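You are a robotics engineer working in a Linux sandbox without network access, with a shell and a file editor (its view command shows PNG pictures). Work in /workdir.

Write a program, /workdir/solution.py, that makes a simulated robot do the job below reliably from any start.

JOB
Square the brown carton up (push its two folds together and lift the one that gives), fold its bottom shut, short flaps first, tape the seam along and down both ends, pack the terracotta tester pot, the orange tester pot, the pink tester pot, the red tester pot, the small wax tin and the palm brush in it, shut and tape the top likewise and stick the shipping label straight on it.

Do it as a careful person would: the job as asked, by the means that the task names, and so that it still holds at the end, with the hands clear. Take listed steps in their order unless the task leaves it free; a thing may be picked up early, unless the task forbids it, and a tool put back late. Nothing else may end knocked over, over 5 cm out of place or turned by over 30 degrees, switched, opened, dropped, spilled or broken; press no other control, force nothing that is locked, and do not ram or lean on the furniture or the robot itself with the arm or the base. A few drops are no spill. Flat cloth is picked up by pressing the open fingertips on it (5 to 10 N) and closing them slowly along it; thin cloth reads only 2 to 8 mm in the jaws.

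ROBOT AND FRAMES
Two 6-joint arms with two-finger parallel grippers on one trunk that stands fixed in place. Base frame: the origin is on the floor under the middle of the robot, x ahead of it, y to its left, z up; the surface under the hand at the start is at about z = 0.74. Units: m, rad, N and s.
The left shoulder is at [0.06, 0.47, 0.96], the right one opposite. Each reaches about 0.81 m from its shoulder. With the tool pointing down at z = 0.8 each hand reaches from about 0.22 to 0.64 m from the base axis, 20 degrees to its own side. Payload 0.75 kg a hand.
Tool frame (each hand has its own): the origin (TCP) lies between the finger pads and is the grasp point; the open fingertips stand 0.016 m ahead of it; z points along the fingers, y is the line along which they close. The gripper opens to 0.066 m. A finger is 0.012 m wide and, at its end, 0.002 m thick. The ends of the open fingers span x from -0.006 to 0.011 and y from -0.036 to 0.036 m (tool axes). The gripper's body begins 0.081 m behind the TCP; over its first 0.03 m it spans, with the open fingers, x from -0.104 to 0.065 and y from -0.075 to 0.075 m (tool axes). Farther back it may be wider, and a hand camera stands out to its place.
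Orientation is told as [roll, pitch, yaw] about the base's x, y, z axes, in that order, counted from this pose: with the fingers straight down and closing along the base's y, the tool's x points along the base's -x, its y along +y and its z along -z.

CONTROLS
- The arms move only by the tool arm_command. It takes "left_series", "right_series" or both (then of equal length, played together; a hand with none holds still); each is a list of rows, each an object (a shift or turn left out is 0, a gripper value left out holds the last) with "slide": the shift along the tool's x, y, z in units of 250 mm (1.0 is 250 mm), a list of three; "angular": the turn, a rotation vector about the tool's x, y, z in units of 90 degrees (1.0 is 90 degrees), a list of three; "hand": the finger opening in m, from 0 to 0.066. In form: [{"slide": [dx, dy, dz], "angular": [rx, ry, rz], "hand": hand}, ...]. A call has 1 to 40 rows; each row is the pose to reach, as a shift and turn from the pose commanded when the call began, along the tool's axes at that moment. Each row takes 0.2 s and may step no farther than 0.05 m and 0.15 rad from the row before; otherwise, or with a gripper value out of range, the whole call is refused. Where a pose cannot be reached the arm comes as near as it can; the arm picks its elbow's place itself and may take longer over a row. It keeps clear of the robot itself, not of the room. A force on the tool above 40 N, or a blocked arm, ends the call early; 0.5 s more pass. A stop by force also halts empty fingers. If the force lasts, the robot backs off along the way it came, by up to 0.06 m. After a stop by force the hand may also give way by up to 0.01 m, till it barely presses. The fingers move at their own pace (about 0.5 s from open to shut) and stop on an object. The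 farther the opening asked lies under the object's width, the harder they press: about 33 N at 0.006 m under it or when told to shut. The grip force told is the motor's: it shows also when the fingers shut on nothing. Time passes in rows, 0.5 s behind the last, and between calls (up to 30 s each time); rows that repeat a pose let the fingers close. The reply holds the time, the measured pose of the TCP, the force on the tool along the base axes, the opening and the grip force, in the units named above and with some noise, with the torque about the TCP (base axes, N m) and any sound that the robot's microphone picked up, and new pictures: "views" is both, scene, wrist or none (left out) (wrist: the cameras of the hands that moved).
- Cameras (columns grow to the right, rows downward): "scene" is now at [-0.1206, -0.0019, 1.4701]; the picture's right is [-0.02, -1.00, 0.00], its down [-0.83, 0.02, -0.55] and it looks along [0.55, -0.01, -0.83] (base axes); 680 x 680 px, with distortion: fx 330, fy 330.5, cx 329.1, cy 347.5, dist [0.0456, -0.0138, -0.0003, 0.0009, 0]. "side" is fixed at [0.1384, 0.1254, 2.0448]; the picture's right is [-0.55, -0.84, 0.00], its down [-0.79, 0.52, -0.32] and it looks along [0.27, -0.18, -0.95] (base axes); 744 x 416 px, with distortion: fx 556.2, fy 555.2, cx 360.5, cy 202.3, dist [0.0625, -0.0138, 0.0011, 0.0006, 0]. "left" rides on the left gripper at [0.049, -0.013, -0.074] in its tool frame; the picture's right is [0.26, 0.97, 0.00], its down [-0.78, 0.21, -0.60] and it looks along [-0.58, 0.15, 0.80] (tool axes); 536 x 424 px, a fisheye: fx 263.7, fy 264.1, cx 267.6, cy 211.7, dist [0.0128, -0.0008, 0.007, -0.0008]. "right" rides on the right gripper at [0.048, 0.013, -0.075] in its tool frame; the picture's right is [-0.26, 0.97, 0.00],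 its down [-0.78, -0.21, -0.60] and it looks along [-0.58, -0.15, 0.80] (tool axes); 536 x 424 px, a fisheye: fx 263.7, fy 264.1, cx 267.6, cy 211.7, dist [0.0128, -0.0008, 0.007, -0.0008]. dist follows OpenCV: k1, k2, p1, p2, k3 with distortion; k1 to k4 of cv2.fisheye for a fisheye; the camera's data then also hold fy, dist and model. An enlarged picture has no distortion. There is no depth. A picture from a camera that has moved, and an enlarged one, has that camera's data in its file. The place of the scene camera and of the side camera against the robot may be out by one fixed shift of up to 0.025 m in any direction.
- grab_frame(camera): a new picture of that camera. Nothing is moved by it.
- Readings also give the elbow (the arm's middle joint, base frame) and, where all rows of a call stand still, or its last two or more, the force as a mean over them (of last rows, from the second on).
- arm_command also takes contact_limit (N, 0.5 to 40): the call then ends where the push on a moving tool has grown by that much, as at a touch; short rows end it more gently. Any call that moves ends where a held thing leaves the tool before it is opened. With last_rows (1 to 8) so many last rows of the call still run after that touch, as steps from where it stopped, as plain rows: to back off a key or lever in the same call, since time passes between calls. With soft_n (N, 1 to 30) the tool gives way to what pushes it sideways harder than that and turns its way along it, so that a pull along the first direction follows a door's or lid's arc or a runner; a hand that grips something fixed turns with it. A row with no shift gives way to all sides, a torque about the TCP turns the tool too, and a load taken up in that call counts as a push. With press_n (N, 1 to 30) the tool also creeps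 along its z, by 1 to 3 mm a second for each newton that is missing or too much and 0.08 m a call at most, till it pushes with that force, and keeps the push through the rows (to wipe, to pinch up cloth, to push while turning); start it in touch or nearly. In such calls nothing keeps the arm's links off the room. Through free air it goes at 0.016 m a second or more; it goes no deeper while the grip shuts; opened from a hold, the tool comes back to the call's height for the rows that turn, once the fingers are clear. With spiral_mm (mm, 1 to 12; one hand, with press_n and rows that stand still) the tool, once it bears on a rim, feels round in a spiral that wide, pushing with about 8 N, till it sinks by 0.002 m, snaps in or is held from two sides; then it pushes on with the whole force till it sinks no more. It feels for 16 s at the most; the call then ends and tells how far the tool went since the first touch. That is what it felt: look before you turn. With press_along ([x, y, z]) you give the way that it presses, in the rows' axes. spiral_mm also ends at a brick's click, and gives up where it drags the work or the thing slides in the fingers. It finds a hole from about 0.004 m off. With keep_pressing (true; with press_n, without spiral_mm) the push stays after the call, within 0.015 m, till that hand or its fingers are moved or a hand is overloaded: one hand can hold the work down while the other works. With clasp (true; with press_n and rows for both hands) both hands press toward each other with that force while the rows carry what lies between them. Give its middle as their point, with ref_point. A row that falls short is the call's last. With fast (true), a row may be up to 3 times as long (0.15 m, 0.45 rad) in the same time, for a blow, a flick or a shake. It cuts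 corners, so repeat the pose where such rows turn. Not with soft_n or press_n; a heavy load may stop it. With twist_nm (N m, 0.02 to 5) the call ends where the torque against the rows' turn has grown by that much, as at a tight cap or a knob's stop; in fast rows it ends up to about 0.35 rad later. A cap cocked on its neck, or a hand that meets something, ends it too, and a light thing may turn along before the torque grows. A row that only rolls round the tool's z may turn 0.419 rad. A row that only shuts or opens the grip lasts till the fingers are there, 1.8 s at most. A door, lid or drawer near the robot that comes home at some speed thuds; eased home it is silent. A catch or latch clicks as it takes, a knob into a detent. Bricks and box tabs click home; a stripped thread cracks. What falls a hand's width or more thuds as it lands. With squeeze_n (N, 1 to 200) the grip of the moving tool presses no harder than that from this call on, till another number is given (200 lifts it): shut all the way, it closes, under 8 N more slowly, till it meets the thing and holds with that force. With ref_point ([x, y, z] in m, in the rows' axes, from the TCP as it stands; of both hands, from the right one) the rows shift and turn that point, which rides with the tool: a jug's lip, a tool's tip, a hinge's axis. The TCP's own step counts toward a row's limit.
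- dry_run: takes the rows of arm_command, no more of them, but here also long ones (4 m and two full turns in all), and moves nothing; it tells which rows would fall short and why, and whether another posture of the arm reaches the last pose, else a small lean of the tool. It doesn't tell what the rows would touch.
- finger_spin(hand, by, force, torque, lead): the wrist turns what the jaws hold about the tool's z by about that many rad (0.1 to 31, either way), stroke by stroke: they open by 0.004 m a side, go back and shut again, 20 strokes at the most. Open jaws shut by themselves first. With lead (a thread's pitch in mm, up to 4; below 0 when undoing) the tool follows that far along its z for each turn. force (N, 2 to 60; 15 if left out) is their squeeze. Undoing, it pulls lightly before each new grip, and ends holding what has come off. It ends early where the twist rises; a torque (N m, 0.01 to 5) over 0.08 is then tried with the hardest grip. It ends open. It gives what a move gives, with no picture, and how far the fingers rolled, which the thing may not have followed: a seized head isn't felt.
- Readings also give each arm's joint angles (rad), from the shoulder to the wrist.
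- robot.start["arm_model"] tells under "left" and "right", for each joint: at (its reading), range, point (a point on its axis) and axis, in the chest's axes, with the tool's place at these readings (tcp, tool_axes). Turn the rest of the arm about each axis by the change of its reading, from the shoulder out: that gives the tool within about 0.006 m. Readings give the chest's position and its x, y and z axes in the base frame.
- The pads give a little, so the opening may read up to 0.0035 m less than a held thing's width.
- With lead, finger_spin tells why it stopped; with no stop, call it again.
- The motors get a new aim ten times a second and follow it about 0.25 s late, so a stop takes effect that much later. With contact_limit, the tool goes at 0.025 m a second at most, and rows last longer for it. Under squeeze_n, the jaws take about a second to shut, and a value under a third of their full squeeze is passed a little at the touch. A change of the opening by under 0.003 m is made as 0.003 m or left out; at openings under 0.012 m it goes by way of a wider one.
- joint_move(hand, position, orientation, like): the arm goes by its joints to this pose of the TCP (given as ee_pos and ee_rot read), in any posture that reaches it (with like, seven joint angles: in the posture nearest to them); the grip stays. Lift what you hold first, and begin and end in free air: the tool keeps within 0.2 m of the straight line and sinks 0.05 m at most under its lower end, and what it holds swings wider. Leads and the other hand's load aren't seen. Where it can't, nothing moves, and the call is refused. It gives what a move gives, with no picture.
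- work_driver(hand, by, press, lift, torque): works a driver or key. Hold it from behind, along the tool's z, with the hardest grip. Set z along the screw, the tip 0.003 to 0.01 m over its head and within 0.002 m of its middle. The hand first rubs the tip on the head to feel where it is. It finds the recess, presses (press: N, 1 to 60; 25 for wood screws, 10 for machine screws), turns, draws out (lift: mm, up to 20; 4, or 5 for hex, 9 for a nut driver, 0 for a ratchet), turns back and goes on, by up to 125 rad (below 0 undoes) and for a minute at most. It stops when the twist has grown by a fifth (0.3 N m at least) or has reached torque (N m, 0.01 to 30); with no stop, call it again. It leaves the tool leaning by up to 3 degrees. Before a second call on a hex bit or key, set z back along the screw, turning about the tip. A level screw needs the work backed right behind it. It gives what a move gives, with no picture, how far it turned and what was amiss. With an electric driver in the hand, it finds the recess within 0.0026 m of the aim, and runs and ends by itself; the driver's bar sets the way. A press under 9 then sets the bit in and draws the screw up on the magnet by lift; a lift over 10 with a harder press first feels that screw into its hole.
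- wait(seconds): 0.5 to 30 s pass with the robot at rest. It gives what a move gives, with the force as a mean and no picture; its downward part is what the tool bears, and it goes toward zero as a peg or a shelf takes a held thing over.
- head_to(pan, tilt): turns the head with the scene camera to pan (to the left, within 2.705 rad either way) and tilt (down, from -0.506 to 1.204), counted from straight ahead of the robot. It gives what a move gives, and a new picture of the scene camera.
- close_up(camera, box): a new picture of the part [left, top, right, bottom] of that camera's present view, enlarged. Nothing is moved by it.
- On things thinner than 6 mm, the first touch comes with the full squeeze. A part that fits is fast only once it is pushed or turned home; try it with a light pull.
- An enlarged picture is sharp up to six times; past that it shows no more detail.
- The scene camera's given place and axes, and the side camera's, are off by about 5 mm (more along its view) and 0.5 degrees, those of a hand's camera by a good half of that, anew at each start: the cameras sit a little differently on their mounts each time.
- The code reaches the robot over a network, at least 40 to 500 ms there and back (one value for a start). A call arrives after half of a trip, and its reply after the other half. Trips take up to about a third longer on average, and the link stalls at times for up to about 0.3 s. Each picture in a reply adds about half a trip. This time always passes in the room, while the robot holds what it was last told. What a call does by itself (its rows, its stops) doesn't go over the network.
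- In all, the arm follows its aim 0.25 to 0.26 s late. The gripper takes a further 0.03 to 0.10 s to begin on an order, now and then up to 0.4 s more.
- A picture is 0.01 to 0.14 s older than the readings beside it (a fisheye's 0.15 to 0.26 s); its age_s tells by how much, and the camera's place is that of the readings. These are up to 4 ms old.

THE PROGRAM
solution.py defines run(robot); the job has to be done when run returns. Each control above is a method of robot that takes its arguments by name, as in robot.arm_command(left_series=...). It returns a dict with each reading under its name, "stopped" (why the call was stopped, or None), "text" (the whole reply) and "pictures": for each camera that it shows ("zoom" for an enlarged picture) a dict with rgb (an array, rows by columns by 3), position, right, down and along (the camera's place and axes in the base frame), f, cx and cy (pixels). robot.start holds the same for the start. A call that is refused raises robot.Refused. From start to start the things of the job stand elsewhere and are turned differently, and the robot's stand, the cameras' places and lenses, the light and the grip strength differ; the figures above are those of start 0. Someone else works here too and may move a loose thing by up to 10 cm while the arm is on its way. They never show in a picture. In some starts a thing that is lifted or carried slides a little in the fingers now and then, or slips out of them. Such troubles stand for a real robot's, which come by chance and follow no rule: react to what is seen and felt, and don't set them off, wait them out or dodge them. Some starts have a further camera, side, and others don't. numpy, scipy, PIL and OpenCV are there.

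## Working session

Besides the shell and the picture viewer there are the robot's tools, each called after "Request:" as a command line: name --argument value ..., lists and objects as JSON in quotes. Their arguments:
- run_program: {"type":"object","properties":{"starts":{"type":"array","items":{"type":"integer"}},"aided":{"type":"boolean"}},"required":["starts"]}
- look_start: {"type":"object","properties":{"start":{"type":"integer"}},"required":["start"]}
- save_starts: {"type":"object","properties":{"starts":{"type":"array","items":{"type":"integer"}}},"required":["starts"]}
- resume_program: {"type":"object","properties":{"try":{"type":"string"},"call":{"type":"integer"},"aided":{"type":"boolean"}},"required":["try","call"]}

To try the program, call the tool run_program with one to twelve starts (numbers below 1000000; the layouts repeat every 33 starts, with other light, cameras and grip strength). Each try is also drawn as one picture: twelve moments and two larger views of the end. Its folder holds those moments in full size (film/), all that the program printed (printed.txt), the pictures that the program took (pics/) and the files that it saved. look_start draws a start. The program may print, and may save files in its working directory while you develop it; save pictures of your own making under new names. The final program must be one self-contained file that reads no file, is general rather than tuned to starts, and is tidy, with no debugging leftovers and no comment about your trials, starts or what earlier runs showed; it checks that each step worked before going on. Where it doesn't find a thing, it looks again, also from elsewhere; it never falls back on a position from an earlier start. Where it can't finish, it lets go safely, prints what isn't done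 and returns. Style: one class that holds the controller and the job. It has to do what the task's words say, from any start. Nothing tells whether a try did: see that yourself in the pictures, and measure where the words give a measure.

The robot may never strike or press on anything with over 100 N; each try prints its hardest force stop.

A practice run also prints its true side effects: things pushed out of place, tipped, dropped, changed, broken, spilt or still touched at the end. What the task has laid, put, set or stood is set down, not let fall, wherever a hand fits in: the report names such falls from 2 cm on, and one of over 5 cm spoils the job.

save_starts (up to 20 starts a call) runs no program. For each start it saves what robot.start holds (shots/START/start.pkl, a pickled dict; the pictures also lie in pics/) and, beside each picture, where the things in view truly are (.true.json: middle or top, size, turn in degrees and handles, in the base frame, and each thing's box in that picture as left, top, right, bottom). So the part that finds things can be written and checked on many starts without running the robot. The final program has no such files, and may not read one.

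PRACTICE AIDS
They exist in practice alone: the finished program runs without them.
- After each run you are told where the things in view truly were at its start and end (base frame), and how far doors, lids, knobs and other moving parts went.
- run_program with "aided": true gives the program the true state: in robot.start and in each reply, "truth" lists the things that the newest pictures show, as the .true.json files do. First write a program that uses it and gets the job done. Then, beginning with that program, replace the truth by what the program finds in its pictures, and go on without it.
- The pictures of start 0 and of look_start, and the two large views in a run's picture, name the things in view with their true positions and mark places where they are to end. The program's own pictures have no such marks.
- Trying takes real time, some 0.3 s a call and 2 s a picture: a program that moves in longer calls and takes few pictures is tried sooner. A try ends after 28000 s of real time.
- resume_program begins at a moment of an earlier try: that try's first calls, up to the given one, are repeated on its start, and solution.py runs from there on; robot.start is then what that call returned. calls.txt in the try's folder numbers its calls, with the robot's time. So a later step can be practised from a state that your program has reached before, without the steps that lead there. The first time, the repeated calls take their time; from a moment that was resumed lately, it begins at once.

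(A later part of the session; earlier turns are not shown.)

```bash
cd /workdir && wc -l src/*.py exp/dev.py && cat b.sh && cat src/70_job.py && cat exp/e82.py
```

```text
   338 src/10_geom.py
   171 src/20_see.py
   183 src/25_fit.py
   219 src/30_ctrl.py
   212 src/40_look.py
   120 src/45_carry.py
   184 src/50_square.py
    66 src/55_flaps.py
   188 src/60_tape.py
    83 src/65_pack.py
   147 src/70_job.py
   172 exp/dev.py
  2083 total
#!/bin/bash
# b.sh expfile [run[_startN] call]
cd /workdir
python3 - "$@" <<'P'
import sys,pickle,glob
a=sys.argv[1:]; R=None
if len(a)>1:
    r=a[1].split('_'); d=glob.glob(f'runs/{int(r[0]):03d}_'+('start'+r[1] if len(r)>1 else '*'))[0]; n=int(a[2])
    with open(d+'/state.pk','rb') as f:
        while True:
            try: k,s=pickle.load(f)
            except EOFError: break
            if k==n: R=s
    assert R; print(d,n)
src=''.join(open(f).read() for f in sorted(glob.glob('src/[0-8]*.py')))
open('solution.py','w').write(src+f'\nRESUME={R!r}\n'+open('exp/dev.py').read()+open('exp/'+a[0]+'.py').read())
P
[ -n "$2" ] && python3 tools/dry.py

    # ------------------------------------------------------------------ the job

    def put_back(self, hand, name, place, R):
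        """Sets a carried thing down where it was taken from; notes one that slipped out over the box."""
        self.upset = True
        if self.opening(hand) > 0.02:
            self.shift(hand, lift_over(*self.aim[hand], self.box_ground()) * Z, speed=0.08)
            self.put(hand, name, place, R)
        elif clearance(level_of(self.aim[hand][0], TABLE)[None], self.box_ground()) < 0.05:
            self.slipped = name
        self.carried = None

    def set_down(self, hand):
        if hand == "right" and self.in_hand and self.opening(hand) > 0.01:
            self.raise_gun()
            self.put_gun_back()
        elif self.carried and self.carried[0] == hand:
            self.put_back(*self.carried)

    def let_go(self, hand):
        """Sets down what a hand holds and takes it clear."""
        self.attempt(self.set_down, hand, hands=())
        self.contact[hand] = TIP
        self.in_hand = None if hand == "right" else self.in_hand
        self.ease(hand)
        p, R = self.aim[hand]
        clear = p - 0.06 * max(0.7 + R[2, 2], 0) * R[:, 2]
        for goal in (clear + 0.01 * Z, level_of(clear, max(p[2], 0.96))):
            with contextlib.suppress(RuntimeError):
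                self.move(hand, goal, opening=min(self.opening(hand) + 0.008, OPEN), push=0, speed=0.08, squeeze_n=200)
        self.park(hand)

    def attempt(self, step, *arguments, hands=HANDS, tries=3):
        """Runs a step; after a trouble the hands let go and it begins anew."""
        for left in range(tries)[::-1]:
            try:
                return step(*arguments)
            except RuntimeError as trouble:
                if not left:
                    raise
                print(f"{trouble}; trying again")
                for hand in hands:
                    self.let_go(hand)

    def look_round(self):
        self.survey()
        self.find_gun()
        self.gun_home = self.gun
        self.find_label()

    def square_up(self, pokes):
        tube, opened = Shape(UNFOLDED, 0, True), False
        if self.rim is not None:
            with contextlib.suppress(RuntimeError):
                opened = self.find_box(tube) and self.skew < 75
        if not opened:
            self.rim, self.box = None, []
            self.make_room()
            self.open_carton(next(pokes))
        elif self.skew > 12:
            self.reopen_carton()
        self.find_box(tube)
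        if abs(self.skew) > 12:
            raise RuntimeError("the carton didn't stay square")

    def set_upright(self, lower):
        """Brings the carton into the work place with its open end up: onto its lower flaps, or over its side onto its shut bottom."""
        shapes = [Shape(SHUT, 0)] * (lower == 90) + [Shape(UNFOLDED, lower, True), Shape(UNFOLDED, lower)]
        expected = 0
        for _ in range(6):
            shape = self.find_box(shapes[expected], *shapes[:expected], *shapes[expected + 1:])
            off = np.linalg.norm((self.rim - WORK)[:2]) / 0.025 + abs(bearing(self.axis) - WORK[2]) / 12
            if shape == shapes[-1] and off < 1.2:
                return
            self.lay_down() if shape.upper == SHUT else self.stand_up(shape)
            self.park()
            expected = min(shapes.index(shape) + 1, len(shapes) - 1)
        raise RuntimeError("the carton doesn't stand in the work place")

    def shut(self, lower):
        """Folds the upper flaps, or presses those down that are folded already, and leaves the left hand on the seam."""
        if self.find_box(*(Shape(upper, lower) for upper in (UNFOLDED, SHORT_SPRUNG, ALL_SPRUNG, SHUT))).upper in (UNFOLDED, SHORT_SPRUNG):
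            self.fold_short_flaps()
            self.fold_long_flaps()
        else:
            self.swing({"left": [reaching("left", self.on_box(-0.2, 0, 0.08), 70)], "right": [self.over_seam(-0.01, 0.09)]}, OPEN)
        self.press_seam()
        self.hold_seam()
        self.park("right")
        self.find_box(Shape(SHUT, lower))

    def begin_taping(self):
        self.take_gun()
        self.start_strip()

    def tape(self, lower):
        """Lays a strip over the held seam, and another one where that isn't whole."""
        for again in range(3):
            if again:
                self.attempt(self.shut, lower)
            self.attempt(self.begin_taping, hands=["right"], tries=4)
            try:
                self.finish_strip()
            except RuntimeError as trouble:
                print(trouble)
                self.let_go("left")
            self.let_go("right")
            self.attempt(self.tidy_gun, hands=["right"], tries=4)
            if self.strip_whole():
                return
        raise RuntimeError("the tape doesn't lie as it should")

    def pack_things(self):
        for _ in range(4 * len(THINGS)):
            self.park()
            self.find_box(Shape(UNFOLDED, 90))
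            self.find_things()
            if not self.things:
                return
            self.pack(next(name for name in THINGS if name in self.things))
        raise RuntimeError("a thing stays out of the right hand's reach")

    def steps(self):
        attempt = self.attempt
        return {"finding the carton, the tape gun and the label": [self.take_hold, lambda: attempt(self.look_round)],
                "squaring the carton up": [lambda: attempt(self.square_up, itertools.cycle((0.009, 0.0105, 0.0075, 0.012)), tries=8)],
                "folding the bottom shut": [lambda: attempt(self.set_upright, 0), lambda: attempt(self.shut, 0)],
                "taping the bottom": [lambda: self.tape(0)],
                "packing": [lambda: attempt(self.set_upright, 90), lambda: attempt(self.pack_things, tries=8)],
                "shutting the top": [lambda: attempt(self.shut, 90)],
                "taping the top": [lambda: self.tape(90)],
                "labelling": [lambda: attempt(self.stick_label)]}

    def work(self):
        steps = self.steps()
        try:
            for name in list(steps):
                for part in steps[name]:
                    part()
                del steps[name]
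            print("The carton is packed, taped and labelled.")
        except (RuntimeError, self.robot.Refused) as trouble:
            print(f"Stopped, as {trouble}. Not done: {'; '.join(steps)}.")
            for hand in HANDS:
                with contextlib.suppress(RuntimeError, self.robot.Refused):
                    self.let_go(hand)
def script(b):
    b.let_go('right'); b.attempt(b.tidy_gun,hands=['right'],tries=4); log(b.strip_whole()); b.find_gun(); log(b.gun_home)
```

```bash
cd /workdir && cat src/60_tape.py
```

```text
    # ------------------------------------------------------------------ taping

    def hold_seam(self):
        """The left hand takes the shut flaps over from the right one, and they walk along till it is near the middle."""
        def left(along, up, push=None, tilt=52):
            return reaching("left", self.on_box(along, 0, up), tilt, 0.05, push)

        right = self.over_seam
        self.follow({"left": [left(-0.15, 0.04, tilt=80), left(-0.13, 0.04, tilt=58), left(-0.085, 0.012)]}, speed=0.08)
        self.follow({"left": [left(-0.085, 0.003, -8 * Z)]}, speed=0.03)
        self.follow({"right": [right(-0.01, 0.015, 0), right(0.06, 0.015), right(0.06, 0.003, -8 * Z)]}, speed=0.08)
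        self.follow({"left": [left(-0.085, 0.015, 0), left(-0.04, 0.015), left(-0.04, 0.003, -12 * Z)]}, speed=0.08)
        self.follow({"right": [right(0.06, 0.02, 0), right(0.16, 0.1)]})

    def take_gun(self):
        """Takes the gun by its handle, once the hand's camera has seen it there."""
        def holding(up, back=0.0):
            roller, G = gun_pose(self.gun)
            return tipped(roller + G @ (GUN_GRIP + up * Z - back * slant(X, 30)), G @ leaning(0, 30))

        self.find_gun()
        self.approach({"right": [holding(0.14), holding(0.05, 0.03)]}, 0.05, self.box_ground(0))
        self.make_up("right")
        self.gun = self.confirm("right", "tape gun", lambda x: gun_parts(*gun_pose(x)), self.gun, GUN_LEVEL, 0.4)
        self.follow({"right": [holding(0.02, 0.03), holding(0)]}, speed=0.06)
        self.make_up("right")
        self.grip("right", 0.0)
        if not 0.015 < self.opening("right") < 0.027:
            raise RuntimeError("the fingers missed the tape gun")
        self.hold_gun(GUN_HELD)
        self.gun_away = True
        self.swing({"right": [holding(0.16)]}, speed=0.08)

    def hold_gun(self, hold):
        """Notes the hand's pose in the gun's axes, from its tilt and the fingertips' shift."""
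        R = leaning(0, hold[0])
        self.in_hand = (GUN_GRIP + hold[1:] - R @ TIP, R)
        self.contact["right"] = -R.T @ self.in_hand[0]

    def measure_gun(self):
        """Sees how the gun has settled in the fingers."""
        def model(hold):
            G = R @ leaning(0, hold[0]).T
            return gun_parts(p + R @ TIP - G @ (GUN_GRIP + hold[1:]), G)

        p, R = self.pose("right")
        middle = p + R @ self.contact["right"] / 2
        top = top_view(self.look_close(middle, 0.45), middle, 0.45, 0.001, self.hiding())
        hold, quality = fit([top], model, GUN_HELD, (12, 0.01, 0.004, 0.002), (24, 16, 12, 8, 6, 4, 3, 2, 2))
        self.quality = (quality, hold)
        if quality < 0.5:
            raise RuntimeError("the tape gun isn't in the hand as it should be")
        self.hold_gun(hold)
        if np.abs((hold - GUN_HELD) / (15, 0.025, 0.015, 0.015)).max() > 1:
            raise RuntimeError("the tape gun slid in the fingers")

    def gun_at(self, along, up, lean, push=None, across=0.0):
        """A waypoint that has the roller on the seam's line and the handle leaning toward the box's right end."""
        nose = slant(-self.axis, lean)
        G = np.stack([nose, np.cross(np.cross(self.axis, Z), nose), np.cross(self.axis, Z)], axis=1)
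        return self.on_box(along, across, up) + G @ self.in_hand[0], G @ self.in_hand[1], None, push

    def flip_wrist(self, to):
        """Takes the right wrist through its straight posture to a waypoint while the roller stays in its place."""
        start, roller = self.q["right"], self.contact["right"]
        end = next(q for q in self.postures("right", *to[:2]) if q[4] * start[4] < 0)
        places = [p + R @ roller for p, R in (self.aim["right"], to[:2])]
        steps, q = [], start
        for t in np.linspace(0, 1, 25)[1:]:
            wrist = (start + t * (end - start))[3:]

            def miss(arm):
                p, R = self.pose_at("right", np.r_[arm, wrist])
                return p + R @ roller - places[0] - t * (places[1] - places[0])

            q = np.r_[least_squares(miss, q[:3]).x, wrist]
            steps.append(q)
        self.lead_joints("right", steps, spin=0.3)

    def roll(self, *path, speed=0.04):
        """Leads the roller through places (along, up) with a lean and a push (toward the left end, downward)."""
        return self.follow({"right": [self.gun_at(along, up, lean, -leftward * self.axis - down * Z)
                                      for along, up, lean, leftward, down in path]}, speed=speed)

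    def roll_on(self, way, *path):
        """Like roll; at each place it steers back to the path, and makes up for where the surface turns out to be."""
        for place in path:
            self.roll(place)
            off = self.held_back("right")
            felt = np.clip(off @ way, -0.01, 0.008) * way
            self.trim["right"] = self.trim["right"] + felt - self.felt - np.clip(0.6 * (off - off @ way * way), -0.004, 0.004)
            self.felt = felt

    def start_strip(self):
        """Sticks the tape on the right end, and rolls it up and over the edge till it holds the flaps."""
        self.swing({"right": [self.gun_at(0.2, 0.03, 52), self.gun_at(0.13, -TAPE_DOWN, 52), self.gun_at(0.12, 0.03, 35)]})
        self.roll((0.17, 0.015, 52, 0, 0), speed=0.08)
        self.measure_gun()
        self.roll((ON_END + 0.025, 0, 52, 0, 0), (ON_END + 0.012, -TAPE_DOWN - 0.004, 52, 0, 0), speed=0.08)
        self.make_up("right")
        self.heard.clear()
        self.roll_on(-self.axis, *((ON_END, up - TAPE_DOWN, 54 + 150 * up, 3, 0) for up in (0.004, 0.012, 0.022)))
        self.heard = [sound for sound in self.heard if sound != "snap"]
        self.roll((ON_END, -0.003, 60, 3, 0))
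        self.ease("right")
        self.roll((ON_END + 0.003, 0.012, 52, 0, 0), (ON_END - 0.004, ON_TOP + 0.016, 35, 0, 0))
        self.flip_wrist(self.gun_at(ON_END - 0.008, ON_TOP + 0.016, -20))
        self.roll((LENGTH / 2 - 0.001, ON_TOP + 0.012, -20, 0, 0))
        self.make_up("right")
        self.roll_on(-Z, *((along, ON_TOP, -20, 0, 3.5) for along in (0.107, 0.098, 0.085, 0.068)))
        if "rip" not in self.heard or "snap" in self.heard:
            raise RuntimeError("the tape didn't take on the box")

    def on_left_end(self, out, down, *push):
        """A place for the roller, with the gun as square to the wall as the arm allows: that spares the grip."""
        def free(lean):
            p, R = self.gun_at(-ON_END - out, -down, lean)[:2]
            reach = joint_margin(arm_joints("right", p - self.errors["right"].base, R, self.q["right"]))
            return reach > 0.08 and clearance(hand_points(p, R, 0.022), [PLATFORM]) > -0.013

        return -ON_END - out, -down, next(filter(free, range(-76, -62)), -62), *push

    def finish_strip(self):
        """Rolls the tape on along the seam and down the left end, where the gun's blade cuts it."""
        def holding(up, push=None):
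            return tipped(self.on_box(-0.06, 0.066, up), leaning(bearing(self.axis) - 41, 60), 0.01, push)

        self.follow({"left": [reaching("left", self.on_box(-0.045, 0, 0.02), 52, push=0),
                              reaching("left", self.on_box(-0.12, 0.04, 0.06), 45)]})
        self.approach({"left": [holding(0.03), holding(0.003, -15 * Z)]}, speed=0.05)
        self.roll_on(-Z, *((along, ON_TOP, -20, 0, 3.5) for along in (0.02, -0.03, -0.075, -0.103)))
        self.ease("right")
        self.roll((-ON_END - 0.008, ON_TOP + 0.006, -50, 0, 0), (-ON_END - 0.012, -0.006, -62, 0, 0), self.on_left_end(0.012, 0.012, 0, 0))
        self.make_up("right")
        self.roll_on(self.axis, *(self.on_left_end(0, down, -2.5, 0.5) for down in (0.015, 0.022, 0.033, TAPE_DOWN - 0.003)))
        self.roll((-ON_END, -TAPE_DOWN, -36, -2, 0))
        self.roll((-ON_END - 0.03, 0.01 - TAPE_DOWN, -36, 0, 0), (-ON_END - 0.03, 0.06, -30, 0, 0), (0.03, 0.08, -20, 0, 0), speed=0.1)
        self.follow({"left": [holding(0.03, 0)]})
        self.park("left")

    def raise_gun(self):
        """Takes the gun from wherever it is at the box to above its right end."""
        p, R = self.aim["right"]
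        roller = p + R @ self.contact["right"]
        self.ease("right")
        self.move("right", p + max(self.rim[2] + 0.06 - roller[2], 0) * Z, push=0, speed=0.08)
        if R @ self.in_hand[1].T[:, 0] @ self.axis > 0:
            self.roll((0.06, 0.08, -20, 0, 0), speed=0.1)
            self.flip_wrist(self.gun_at(0.08, 0.08, 25))
        self.roll((0.2, 0.06, 40, 0, 0), speed=0.15)

    def put_gun_back(self):
        roller, G = gun_pose(self.gun_home)
        p, R = roller + G @ self.in_hand[0], G @ self.in_hand[1]
        self.swing({"right": [(p + 0.16 * Z, R)]})
        self.swing({"right": [(p + 0.03 * Z, R), (p, R)]}, speed=0.1)
        self.contact["right"] = TIP
        self.make_up("right")
        self.move("right", p - 0.002 * Z, speed=0.03)
        self.grip("right", 0.05)
        self.gun, self.gun_away, self.in_hand = self.gun_home, False, None
        self.ease("right")
        self.move("right", p + 0.015 * Z - 0.03 * R[:, 2])
        self.swing({"right": [(p + 0.16 * Z, R)]})

    def tidy_gun(self):
        """Picks a gun that has slipped out of the hand up and lays it back in its place."""
        if self.gun_away:
            self.take_gun()
            self.put_gun_back()
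            self.park("right")

    def taped(self, view, along, up):
        """The share of places on the seam's line where the colour is warmer than that of the card beside them."""
        points = [[self.on_box(a, across, u) for across in (-0.045, -0.008, 0.008, 0.045)] for a, u in np.broadcast(along, up)]
        tone = sample(smooth(view), project(view, points)) / view["table"]
        warm = (tone[..., 0] - tone[..., 2]) / tone.sum(axis=-1)
        return np.mean(warm[:, 1:3].min(axis=1) > warm[:, ::3].min(axis=1) + 0.06)

    def strip_whole(self):
        """Looks whether the tape lies on the seam and on both ends."""
        end, down = LENGTH / 2 + CARD, np.linspace(-0.008, -0.03, 8)
        self.swing({"right": [looking(self.on_box(end, 0, -0.02), bearing(self.axis) + 180, 42, 0.19)]}, OPEN)
        right = self.taped(self.look("right"), end, down)
        self.park()
        view = self.look_close(self.rim, 0.36)
        return min(right, self.taped(view, np.linspace(-0.1, 0.1, 30), 0.003), self.taped(view, -end, down)) > 0.8
```

```bash
cd /workdir && cat src/30_ctrl.py src/40_look.py
```

```text
class CartonJob:
    """The controller of the two arms and the steps of the job."""

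    def __init__(self, robot):
        self.robot = robot
        self.now = robot.start
        self.errors = dict.fromkeys(CAMERAS, Errors(np.zeros(6), np.zeros(6), np.zeros(3)))
        self.aim = {hand: self.pose(hand) for hand in HANDS}
        self.sent = dict(self.aim)
        self.q = {hand: self.joints(hand) for hand in HANDS}
        self.way = {hand: np.zeros(6) for hand in HANDS}
        self.push = {hand: np.zeros(3) for hand in HANDS}
        self.trim = {hand: np.zeros(3) for hand in HANDS}
        self.contact, self.felt = dict.fromkeys(HANDS, TIP), np.zeros(3)
        self.heard, self.tables, self.lens = [], {}, None
        self.things, self.packed, self.box, self.filled = {}, [], [], np.zeros(len(PLACES))
        self.carried, self.slipped, self.upset = None, None, False
        self.gun, self.gun_home, self.gun_away, self.in_hand = None, None, False, None
        self.flat = self.label = self.rim = self.axis = self.skew = None

    # ------------------------------------------------------------------ moving

    def call(self, name, **arguments):
        reply = getattr(self.robot, name)(**arguments)
        if "left_ee_pos" in reply:
            self.now = reply
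        for line in reply["text"].splitlines():
            self.heard += line[7:].split(", ") if line.startswith("heard: ") else []
        return reply

    def take_hold(self):
        """Commands each hand to where it is, so that the commanded pose is known."""
        for hand in HANDS:
            self.start_afresh(hand)
            self.set_joints(hand)

    def start_afresh(self, hand):
        self.aim[hand], self.sent[hand] = self.pose(hand), self.read_pose(hand)
        self.q[hand] = self.joints(hand) + self.errors[hand].joints
        self.way[hand], self.push[hand], self.trim[hand] = np.zeros(6), np.zeros(3), np.zeros(3)

    def joints(self, hand):
        return np.delete(self.now[hand + "_joint angles"], 2) * JOINT_SIGN[hand]

    def read_pose(self, hand):
        angles = self.now[hand + "_ee_rot"]
        return vec(*self.now[hand + "_ee_pos"]), Rotation.from_euler("xyz", angles).as_matrix() @ TOOL_DOWN

    def pose(self, hand):
        """Where the TCP truly is."""
        return corrected(hand, self.joints(hand), self.errors[hand], *self.read_pose(hand))

    def pose_at(self, hand, q):
        p, R = arm_chain(hand, q)[:2]
        return p + self.errors[hand].base, R

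    def postures(self, hand, p, R):
        return postures(hand, p - self.errors[hand].base, R)

    def opening(self, hand):
        return self.now[hand + "_opening"]

    def held_back(self, hand):
        """How far the tool's working point rests from where it was sent."""
        (p, R), (aim_p, aim_R) = self.pose(hand), self.aim[hand]
        return p - aim_p + (R - aim_R) @ self.contact[hand]

    def rows_for(self, paths, speed, spin):
        """Cuts the hands' waypoints (place, axes, opening, push; None keeps) into rows that are played together."""
        rows = {hand: [] for hand in paths}
        at = {hand: (*self.aim[hand], None, self.push[hand]) for hand in paths}
        for points in zip(*paths.values()):
            legs, count = {}, 1
            for hand, point in zip(paths, points):
                p, R, opening, push = (*point, None, None)[:4]
                p = at[hand][0] if p is None else np.asarray(p, float)
                R = at[hand][1] if R is None else R
                push = at[hand][3] if push is None else push + np.zeros(3)
                legs[hand] = (p - at[hand][0], rotvec(at[hand][1].T @ R), opening, push - at[hand][3])
                count = max(count, np.linalg.norm(legs[hand][0]) / min(0.2 * speed, 0.034),
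                            np.linalg.norm(legs[hand][1]) / min(0.2 * spin, 0.105), np.linalg.norm(legs[hand][3]) / 2)
            count = int(np.ceil(count - 1e-6))
            for hand, (shift, twist, opening, more) in legs.items():
                p, R, _, push = at[hand]
                rows[hand] += [(p + t * shift, R @ Rotation.from_rotvec(t * twist).as_matrix(), opening, push + t * more)
                               for t in np.linspace(0, 1, count + 1)[1:]]
                at[hand] = rows[hand][-1]
        return rows

    def led_rows(self, hand, rows):
        """The rows, each with the pose to command so that the lagging joints arrive there, the joints' way and their angles."""
        q, way, led = self.q[hand], self.way[hand], []
        for p, R, opening, push, *given in rows:
            nxt = given[0] if given else eased_joints(hand, p + self.trim[hand] - self.errors[hand].base, R, q)
            if joint_margin(nxt) < min(0.01, joint_margin(q)):
                raise RuntimeError(f"the {hand} hand can't reach {np.round(p, 3)}")
            way, q = np.clip(way + (nxt - q) / 0.002, -1, 1), nxt
            ask = q - self.errors[hand].joints - joint_lag(hand, q, way, -push, self.contact[hand])
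            led.append(Row(arm_chain(hand, ask)[:2], (p, R), opening, push, way, q))
        return led

    def short_rows(self, led):
        """Splits the rows that step farther than the robot allows."""
        short = {hand: [] for hand in led}
        for rows in zip(*led.values()):
            froms = [short[hand][-1].sent if short[hand] else self.sent[hand] for hand in led]
            count = int(max(steps_between(start, row.sent, 0.048, 0.145) for start, row in zip(froms, rows))) + 1
            for hand, start, row in zip(led, froms, rows):
                short[hand] += [row._replace(sent=between(start, row.sent, t)) for t in np.linspace(0, 1, count + 1)[1:]]
        return short

    def play(self, rows, **options):
        """Sends the rows; raises where the robot stops short."""
        led = self.short_rows({hand: self.led_rows(hand, rows[hand]) for hand in rows})
        while any(led.values()):
            count = min([40] + [k for hand in led for k, row in enumerate(led[hand][:40])
                                if np.linalg.norm(rotvec(self.sent[hand][1].T @ row.sent[1])) > 2.8])
            series = {}
            for hand in led:
                p, R = self.sent[hand]
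                series[hand + "_series"] = [
                    {"slide": (R.T @ (row.sent[0] - p) / 0.25).tolist(), "angular": (rotvec(R.T @ row.sent[1]) / (np.pi / 2)).tolist(),
                     **({} if row.opening is None else {"hand": float(row.opening)})} for row in led[hand][:count]]
            reply = self.call("arm_command", **series, **options)
            for hand in led:
                self.sent[hand], self.aim[hand], _, self.push[hand], self.way[hand], self.q[hand] = led[hand][:count][-1]
                del led[hand][:count]
            short = [hand for hand in led if f"{hand} hand out of reach" in reply["text"]
                     and steps_between(self.pose(hand), self.aim[hand], 0.015, 0.08) > 1]
            if reply["stopped"] or short:
                for hand in short or HANDS:
                    self.start_afresh(hand)
                raise RuntimeError(reply["stopped"] or f"the {short[0]} hand fell short")

    def follow(self, paths, speed=0.15, spin=0.5, rest=0, **options):
        rows = self.rows_for(paths, speed, spin)
        self.play({hand: series + series[-1:] * rest for hand, series in rows.items()}, **options)

    def make_up(self, hand):
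        """From now on commands a hand farther by as much as it rests short."""
        self.trim[hand] = np.clip(self.trim[hand] - np.clip(self.held_back(hand), -0.01, 0.01), -0.02, 0.02)
        self.follow({hand: [(None, None)]}, rest=1)

    def ease(self, hand):
        self.trim[hand] = np.zeros(3)
        self.felt = self.felt * (hand == "left")

    def move(self, hand, p=None, R=None, opening=None, push=None, **options):
        self.follow({hand: [(p, R, opening, push)]}, **options)

    def shift(self, hand, by, **options):
        self.move(hand, self.aim[hand][0] + by, **options)

    def grip(self, hand, opening, **options):
        self.move(hand, opening=opening, rest=2, **options)

    def posture_for(self, hand, path):
        """The joint angles at a path's first waypoint from which the arm follows it best, and how well."""
        rated = [(min(path_margin(hand, q, path), 0.3) - 0.01 * np.abs(q - self.q[hand]).sum(), q)
                 for q in self.postures(hand, *path[0][:2])]
        return max(rated, key=lambda entry: entry[0], default=(-1.0, None))

    def best_of(self, hand, paths):
        return max(paths, key=lambda path: self.posture_for(hand, path)[0])

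    def raised(self, hand, q, lift):
        """The joint angles with the TCP higher; where that is out of reach, the whole arm is raised at its shoulder."""
        p, R = self.pose_at(hand, q)
        for higher in self.postures(hand, p + lift * Z, R)[:1]:
            return np.r_[higher[:3], q[3:]] if joint_margin(np.r_[higher[:3], q[3:]]) > 0.01 else q
        return q - 2 * lift * np.eye(6)[1]

    def swing(self, paths, opening=None, speed=0.2, over=()):
        """Takes hands through free air, and over blocks, to the first waypoints of their paths, evenly in their joints."""
        for hand, path in paths.items():
            start, end = self.q[hand], self.posture_for(hand, path)[1]
            if joint_margin(end) < 0.01:
                raise RuntimeError(f"the {hand} hand can't reach {np.round(path[0][0], 3)}")
            steps = np.linspace(start, end, int(np.abs(end - start).max() / 0.08) + 2)
            poses = [self.pose_at(hand, q) for q in steps]
            sunk = np.linspace(poses[0][0][2], poses[-1][0][2], len(steps)) - [p[2] for p, _ in poses]
            lifts = np.maximum(sunk, maximum_filter1d([lift_over(*pose, over) for pose in poses], 3))
            steps = [self.raised(hand, q, lift) for q, lift in zip(steps, lifts)] + [end]
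            self.lead_joints(hand, steps[int(lifts[0] == 0):len(lifts) + int(lifts[-1] > 0)], opening, speed)
            self.set_joints(hand)

    def lead_joints(self, hand, steps, opening=None, speed=0.2, spin=0.6):
        """Leads an arm through joint angles; the forearm doesn't roll while the wrist passes its straight posture."""
        self.ease(hand)
        steps = np.array([self.q[hand], *steps])
        bend = steps[:, 4] - self.errors[hand].joints[4]
        if bend[0] * bend[-1] < 0:
            straight = np.abs(bend) < 0.2
            straight[[0, -1]] = False
            roll = np.interp(0, *(column[np.argsort(bend)] for column in (bend, steps[:, 3])))
            steps[straight, 5] += steps[straight, 3] - roll
            steps[straight, 3] = roll
        rows = []
        for start, end in zip(steps, steps[1:]):
            count = max(steps_between(arm_chain(hand, start), arm_chain(hand, end), min(0.2 * speed, 0.034), min(0.2 * spin, 0.105)),
                        np.abs(end - start).max() / 0.2)
            rows += [(*self.pose_at(hand, q), opening, self.push[hand], q) for q in np.linspace(start, end, int(count) + 2)[1:]]
        self.play({hand: rows})

    def set_joints(self, hand):
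        """Ends the drift that rows gather, by a joint move to the pose that is commanded already."""
        p, R = self.sent[hand]
        try:
            self.call("joint_move", hand=hand, position=p.tolist(),
                      like=np.insert((self.q[hand] - self.errors[hand].joints) * JOINT_SIGN[hand], 2, 0).tolist(),
                      orientation=Rotation.from_matrix(R @ TOOL_DOWN).as_euler("xyz").tolist())
        except self.robot.Refused:
            self.q[hand] = min(self.postures(hand, *self.aim[hand]), key=lambda q: np.abs(q - self.joints(hand)).sum(), default=self.q[hand])

    def approach(self, paths, opening=None, over=(), **options):
        """Swings to the paths' first waypoints and follows the others."""
        self.swing(paths, opening, over=over)
        self.follow({hand: path[1:] for hand, path in paths.items()}, **options)

    # ------------------------------------------------------------------ looking

    def view_of(self, camera, picture):
        view = dict(picture, camera=camera, q=self.joints(camera) if camera in HANDS else None, table=self.tables.get(camera))
        return set_place(view, self.errors)

    def look(self, camera):
        return self.view_of(camera, self.call("grab_frame", camera=camera)["pictures"][camera])

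    def look_close(self, point, size):
        """An enlarged scene picture, about size wide at the point."""
        lens = set_place(self.lens, self.errors)
        middle, half = project(lens, point), lens["f"] * size / 2 / ((point - lens["p"]) @ lens["R"][:, 2])
        box = np.clip(np.r_[middle - half, middle + half], 0, lens["rgb"].shape[0]).astype(int)
        return self.view_of("scene", self.call("close_up", camera="scene", box=box.tolist())["pictures"]["zoom"])

    def turn_head(self, pan, tilt):
        self.lens = self.view_of("scene", self.call("head_to", pan=pan, tilt=tilt)["pictures"]["scene"])
        self.lens["table"] = self.tables.setdefault("scene", table_colour(self.lens))
        return self.lens

    def park(self, *hands, over=()):
        self.swing({hand: [PARKED[hand]] for hand in hands or HANDS}, OPEN, over=over)

    def survey_poses(self, hand, middle, count):
        """Poses, as unlike each other as can be, from which the hand's camera sees the flat carton."""
        found = []
        for toward, tilt, roll in itertools.product(range(0, 360, 20), (5, 20, 35, 50), range(0, 360, 20)):
            sight = slant(heading(toward), tilt)
            R = frame(sight, heading(roll)) @ turn(Y, 22)
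            p = middle - 0.36 * sight - R @ HAND_CAMERA
            wrist = p - WRIST_TO_TCP * R[:, 2]
            q = (postures(hand, p, R) + [None])[0]
            if p[2] > 0.88 and 0.25 < p[0] < 0.56 and 0.18 < wrist[0] < 0.56 and joint_margin(q) > 0.25 and q[4] > 0.37:
                if abs(q[3]) < 1.3 and abs(q[5]) < 2.2 and abs(wrist[1] + SHOULDER[hand][1]) > 0.3:
                    found.append((q * [2, 2, 2, 1, 1.5, 0.7], (p, R)))
        spots = np.array([spot for spot, _ in found])
        chosen = [int(np.linalg.norm(spots - spots.mean(axis=0), axis=1).argmin())]
        while len(chosen) < count:
            chosen.append(int(np.linalg.norm(spots[:, None] - spots[chosen], axis=2).min(axis=1).argmax()))
        return [found[k][1] for k in sorted(chosen, key=lambda k: spots[k][5])]

    def survey(self):
        """Finds the flat carton and calibrates the arms and the cameras on it."""
        self.park()
        for pan, tilt in ((HEAD_PAN, HEAD_TILT), (0.2, 1.0), (-0.6, 0.9)):
            self.flat = find_flat(self.turn_head(pan, tilt), self.arms())
            if self.flat is not None:
                break
        else:
            raise RuntimeError("the flat carton is not to be seen")
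        if pan != HEAD_PAN:
            self.turn_head(HEAD_PAN, HEAD_TILT)
        views = [self.find_flat()]
        place = self.flat
        for hand in HANDS:
            for goal in self.survey_poses(hand, level_of(place, TABLE), 6):
                self.swing({hand: [goal]})
                views.append(self.look(hand))
            self.tables[hand] = np.median([table_colour(view) for view in views[-6:]], axis=0)
            self.park(hand)
        self.check_flat()
        self.flat, errors = calibrate([dict(view, table=table_colour(view)) for view in views], place)
        for hand in HANDS:
            self.q[hand] = self.q[hand] + errors[hand].joints - self.errors[hand].joints
        self.errors = errors
        self.aim = {hand: self.pose_at(hand, self.q[hand]) for hand in HANDS}

    # ------------------------------------------------------------------ finding things

    def arms(self):
        return [part for hand in HANDS for part in arm_parts(hand, self.joints(hand) + self.errors[hand].joints, self.opening(hand))]

    def hiding(self):
        """What hides parts of the table."""
        return self.arms() + self.box

    def find_flat(self):
        for size in (0.62, 1.3):
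            view = self.look_close(level_of(self.flat, TABLE), size)
            place = find_flat(view, self.arms())
            if place is not None:
                self.flat = place
                return view
        raise RuntimeError("the flat carton is not to be seen")

    def check_flat(self):
        before = self.flat
        self.find_flat()
        if np.abs((self.flat - before) * (1, 1, 0.003)).max() > 0.004:
            raise RuntimeError("the flat carton was moved")

    def table_views(self, z):
        """Top views, at a level, of the table's left and right parts."""
        return [top_view(self.look_close(middle, 0.8), middle, 0.7, 0.002, self.hiding()) for middle in (vec(0.5, 0.08, z), vec(0.5, -0.5, z))]

    def searches(self, z, *hands):
        """Top views of the table: first the scene camera's, then one by one those from the hands' cameras."""
        yield self.table_views(z)
        for hand, place in LOOKOUTS:
            if hand in hands:
                middle = level_of(place, z)
                self.swing({hand: [looking(middle, bearing(middle - SHOULDER[hand]), 25, 0.33)]}, OPEN, over=self.hurdles())
                view = self.look(hand)
                self.park(hand, over=self.hurdles())
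                yield [top_view(view, middle, 0.5, 0.002, self.box)]

    def seek(self, tops, model, others, size, least=0.45):
        """Looks closely at the likeliest places of a model on the table till it fits at one, which is struck off. Gives the fit and its view."""
        def likeliest(top):
            return search(top, model, [np.r_[top["grid"].mean(axis=(0, 1))[:2], other] for other in others], True)

        def without(top, place):
            free = sum(painted(top, model(place)).values()) == 0
            return dict(top, seen={colour: seen * free for colour, seen in top["seen"].items()})

        view, left = tops[0]["view"], tops
        for _ in range(4):
            score, guess = max(map(likeliest, left), key=lambda entry: entry[0])
            if score + 0.1 < least:
                break
            middle = level_of(guess, tops[0]["grid"][0, 0, 2])
            source = (view, self.box) if view["camera"] in HANDS else (self.look_close(middle, max(1.2 * size, 0.3)), self.hiding())
            close = top_view(source[0], middle, size, size / 300, source[1])
            found, quality = fit([close], model, guess, (0.01, 0.01, 1.8 / size)[:len(guess)])
            self.quality = (score, quality)
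            if quality > least:
                tops[:] = [without(top, found) for top in tops]
                return found, close
            left = [without(top, guess) for top in left]
        return None, None

    def find_fixture(self, name, hand, level, *sought):
        for tops in self.searches(level, hand):
            found = self.seek(tops, *sought)[0]
            if found is not None:
                return found
        raise RuntimeError(f"the {name} is not to be seen")

    def find_gun(self):
        self.gun = self.find_fixture("tape gun", "right", GUN_LEVEL, lambda x: gun_parts(*gun_pose(x)), range(-180, 180, 10), 0.42)

    def find_label(self):
        self.label = self.find_fixture("label", "left", LABEL_LEVEL, feeder_parts, range(-80, 91, 10), 0.26, 0.55)

    def spot_thing(self, tops, name, missing):
        """Notes a thing like the named one that shows in top views, standing or lying, and strikes it off the missing ones."""
        def model(place):
            return thing_parts(name, place, tops[0]["view"]["p"])

        place, top = self.seek(tops, model, [()] + list(range(0, 360, 30)) * self.upset, 0.14)
        if place is not None:
            if name in PAINTS:
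                paint = np.median(top["tones"][painted(top, model(place))["paint"] * top["seen"]["paint"] > 0], axis=0)
                name = min(set(missing) & set(PAINTS), key=lambda name: np.linalg.norm(paint[1:] - PAINTS[name]))
            missing.remove(name)
            self.things[name] = place

    def find_things(self):
        """Finds the things that are still to be packed; one that the box hides is taken to be where it was last seen."""
        missing = [name for name in THINGS if name not in self.packed]
        for tops in self.searches(TABLE + 0.04, *HANDS):
            for name in list(missing):
                self.spot_thing(tops, name, missing)
            if set(missing) <= set(self.things):
                return
        name = next(name for name in missing if name not in self.things)
        if name != self.slipped:
            self.upset = True
            raise RuntimeError(f"the {name} is not to be seen")
        print(f"The {name} slipped into the box.")
        self.packed.append(name)

    def confirm(self, hand, name, model, guess, level, size):
        """Fits a model anew to the picture of a hand that is over it."""
        top = top_view(self.look(hand), level_of(guess, level), size, size / 330)
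        place, quality = fit([top], model, guess, (0.01, 0.01, 1.6 / size)[:len(guess)], (12, 8, 6, 4, 3, 2))
        self.quality = quality
        if quality < 0.35 or np.linalg.norm((place - guess)[:2]) > 0.015:
            raise RuntimeError(f"the {name} is not where it was")
        return place

    def fit_box(self, shape, size):
        """Fits the box in a shape near where it was, or searches a picture that is over 0.5 m wide for it first."""
        height = WIDTH / 2 + CARD if shape.lying else HEIGHT / 2 + (FLAP if shape.lower == 0 else 0.001)

        def model(x):
            level = height * cos(x[3]) if shape.lying else height
            return placed(carton_parts(x[3], x[4:], [shape.lower] * 4), level_of(x, TABLE + level), turn(Z, x[2]) @ turn(X, 90 * shape.lying))

        middle = level_of(self.rim, TABLE + 1.4 * height)
        hidden, guess = self.arms() + gun_parts(*gun_pose(self.gun)), np.r_[middle[:2], bearing(self.axis), 0, shape.upper * 2]
        view = self.look_close(middle, size)
        if size > 0.5:
            turns = [guess + yaw * np.eye(8)[2] for yaw in range(-48, 49, 6)]
            guess = search(top_view(view, middle, size, 0.004, hidden), model, turns)[1]
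        x, quality = fit([top_view(view, level_of(guess, middle[2]), 0.5, 0.0012, hidden)], model, guess,
                         [0.02, 0.02, 10, 15 if shape.lying else 3] + [1 if angle == 90 else 8 for angle in shape.upper * 2],
                         (16, 12, 8, 8, 6, 4, 4, 3, 2, 2))
        return quality, shape, level_of(x, TABLE + height + (not shape.lying) * HEIGHT / 2), heading(x[2]), x[3], model(x)

    def find_box(self, *shapes):
        """Finds the box; gives the first shape where that fits well, else the one that fits best."""
        fits = [self.fit_box(shapes[0], 0.5)]
        if fits[0][0] < 0.8:
            fits += [self.fit_box(shape, 0.8) for shape in shapes]
        quality, shape, *found = max(fits, key=lambda entry: entry[0])
        if quality < 0.7:
            raise RuntimeError("the carton isn't as it should be")
        self.rim, self.axis, self.skew, self.box = found
        return shape
```

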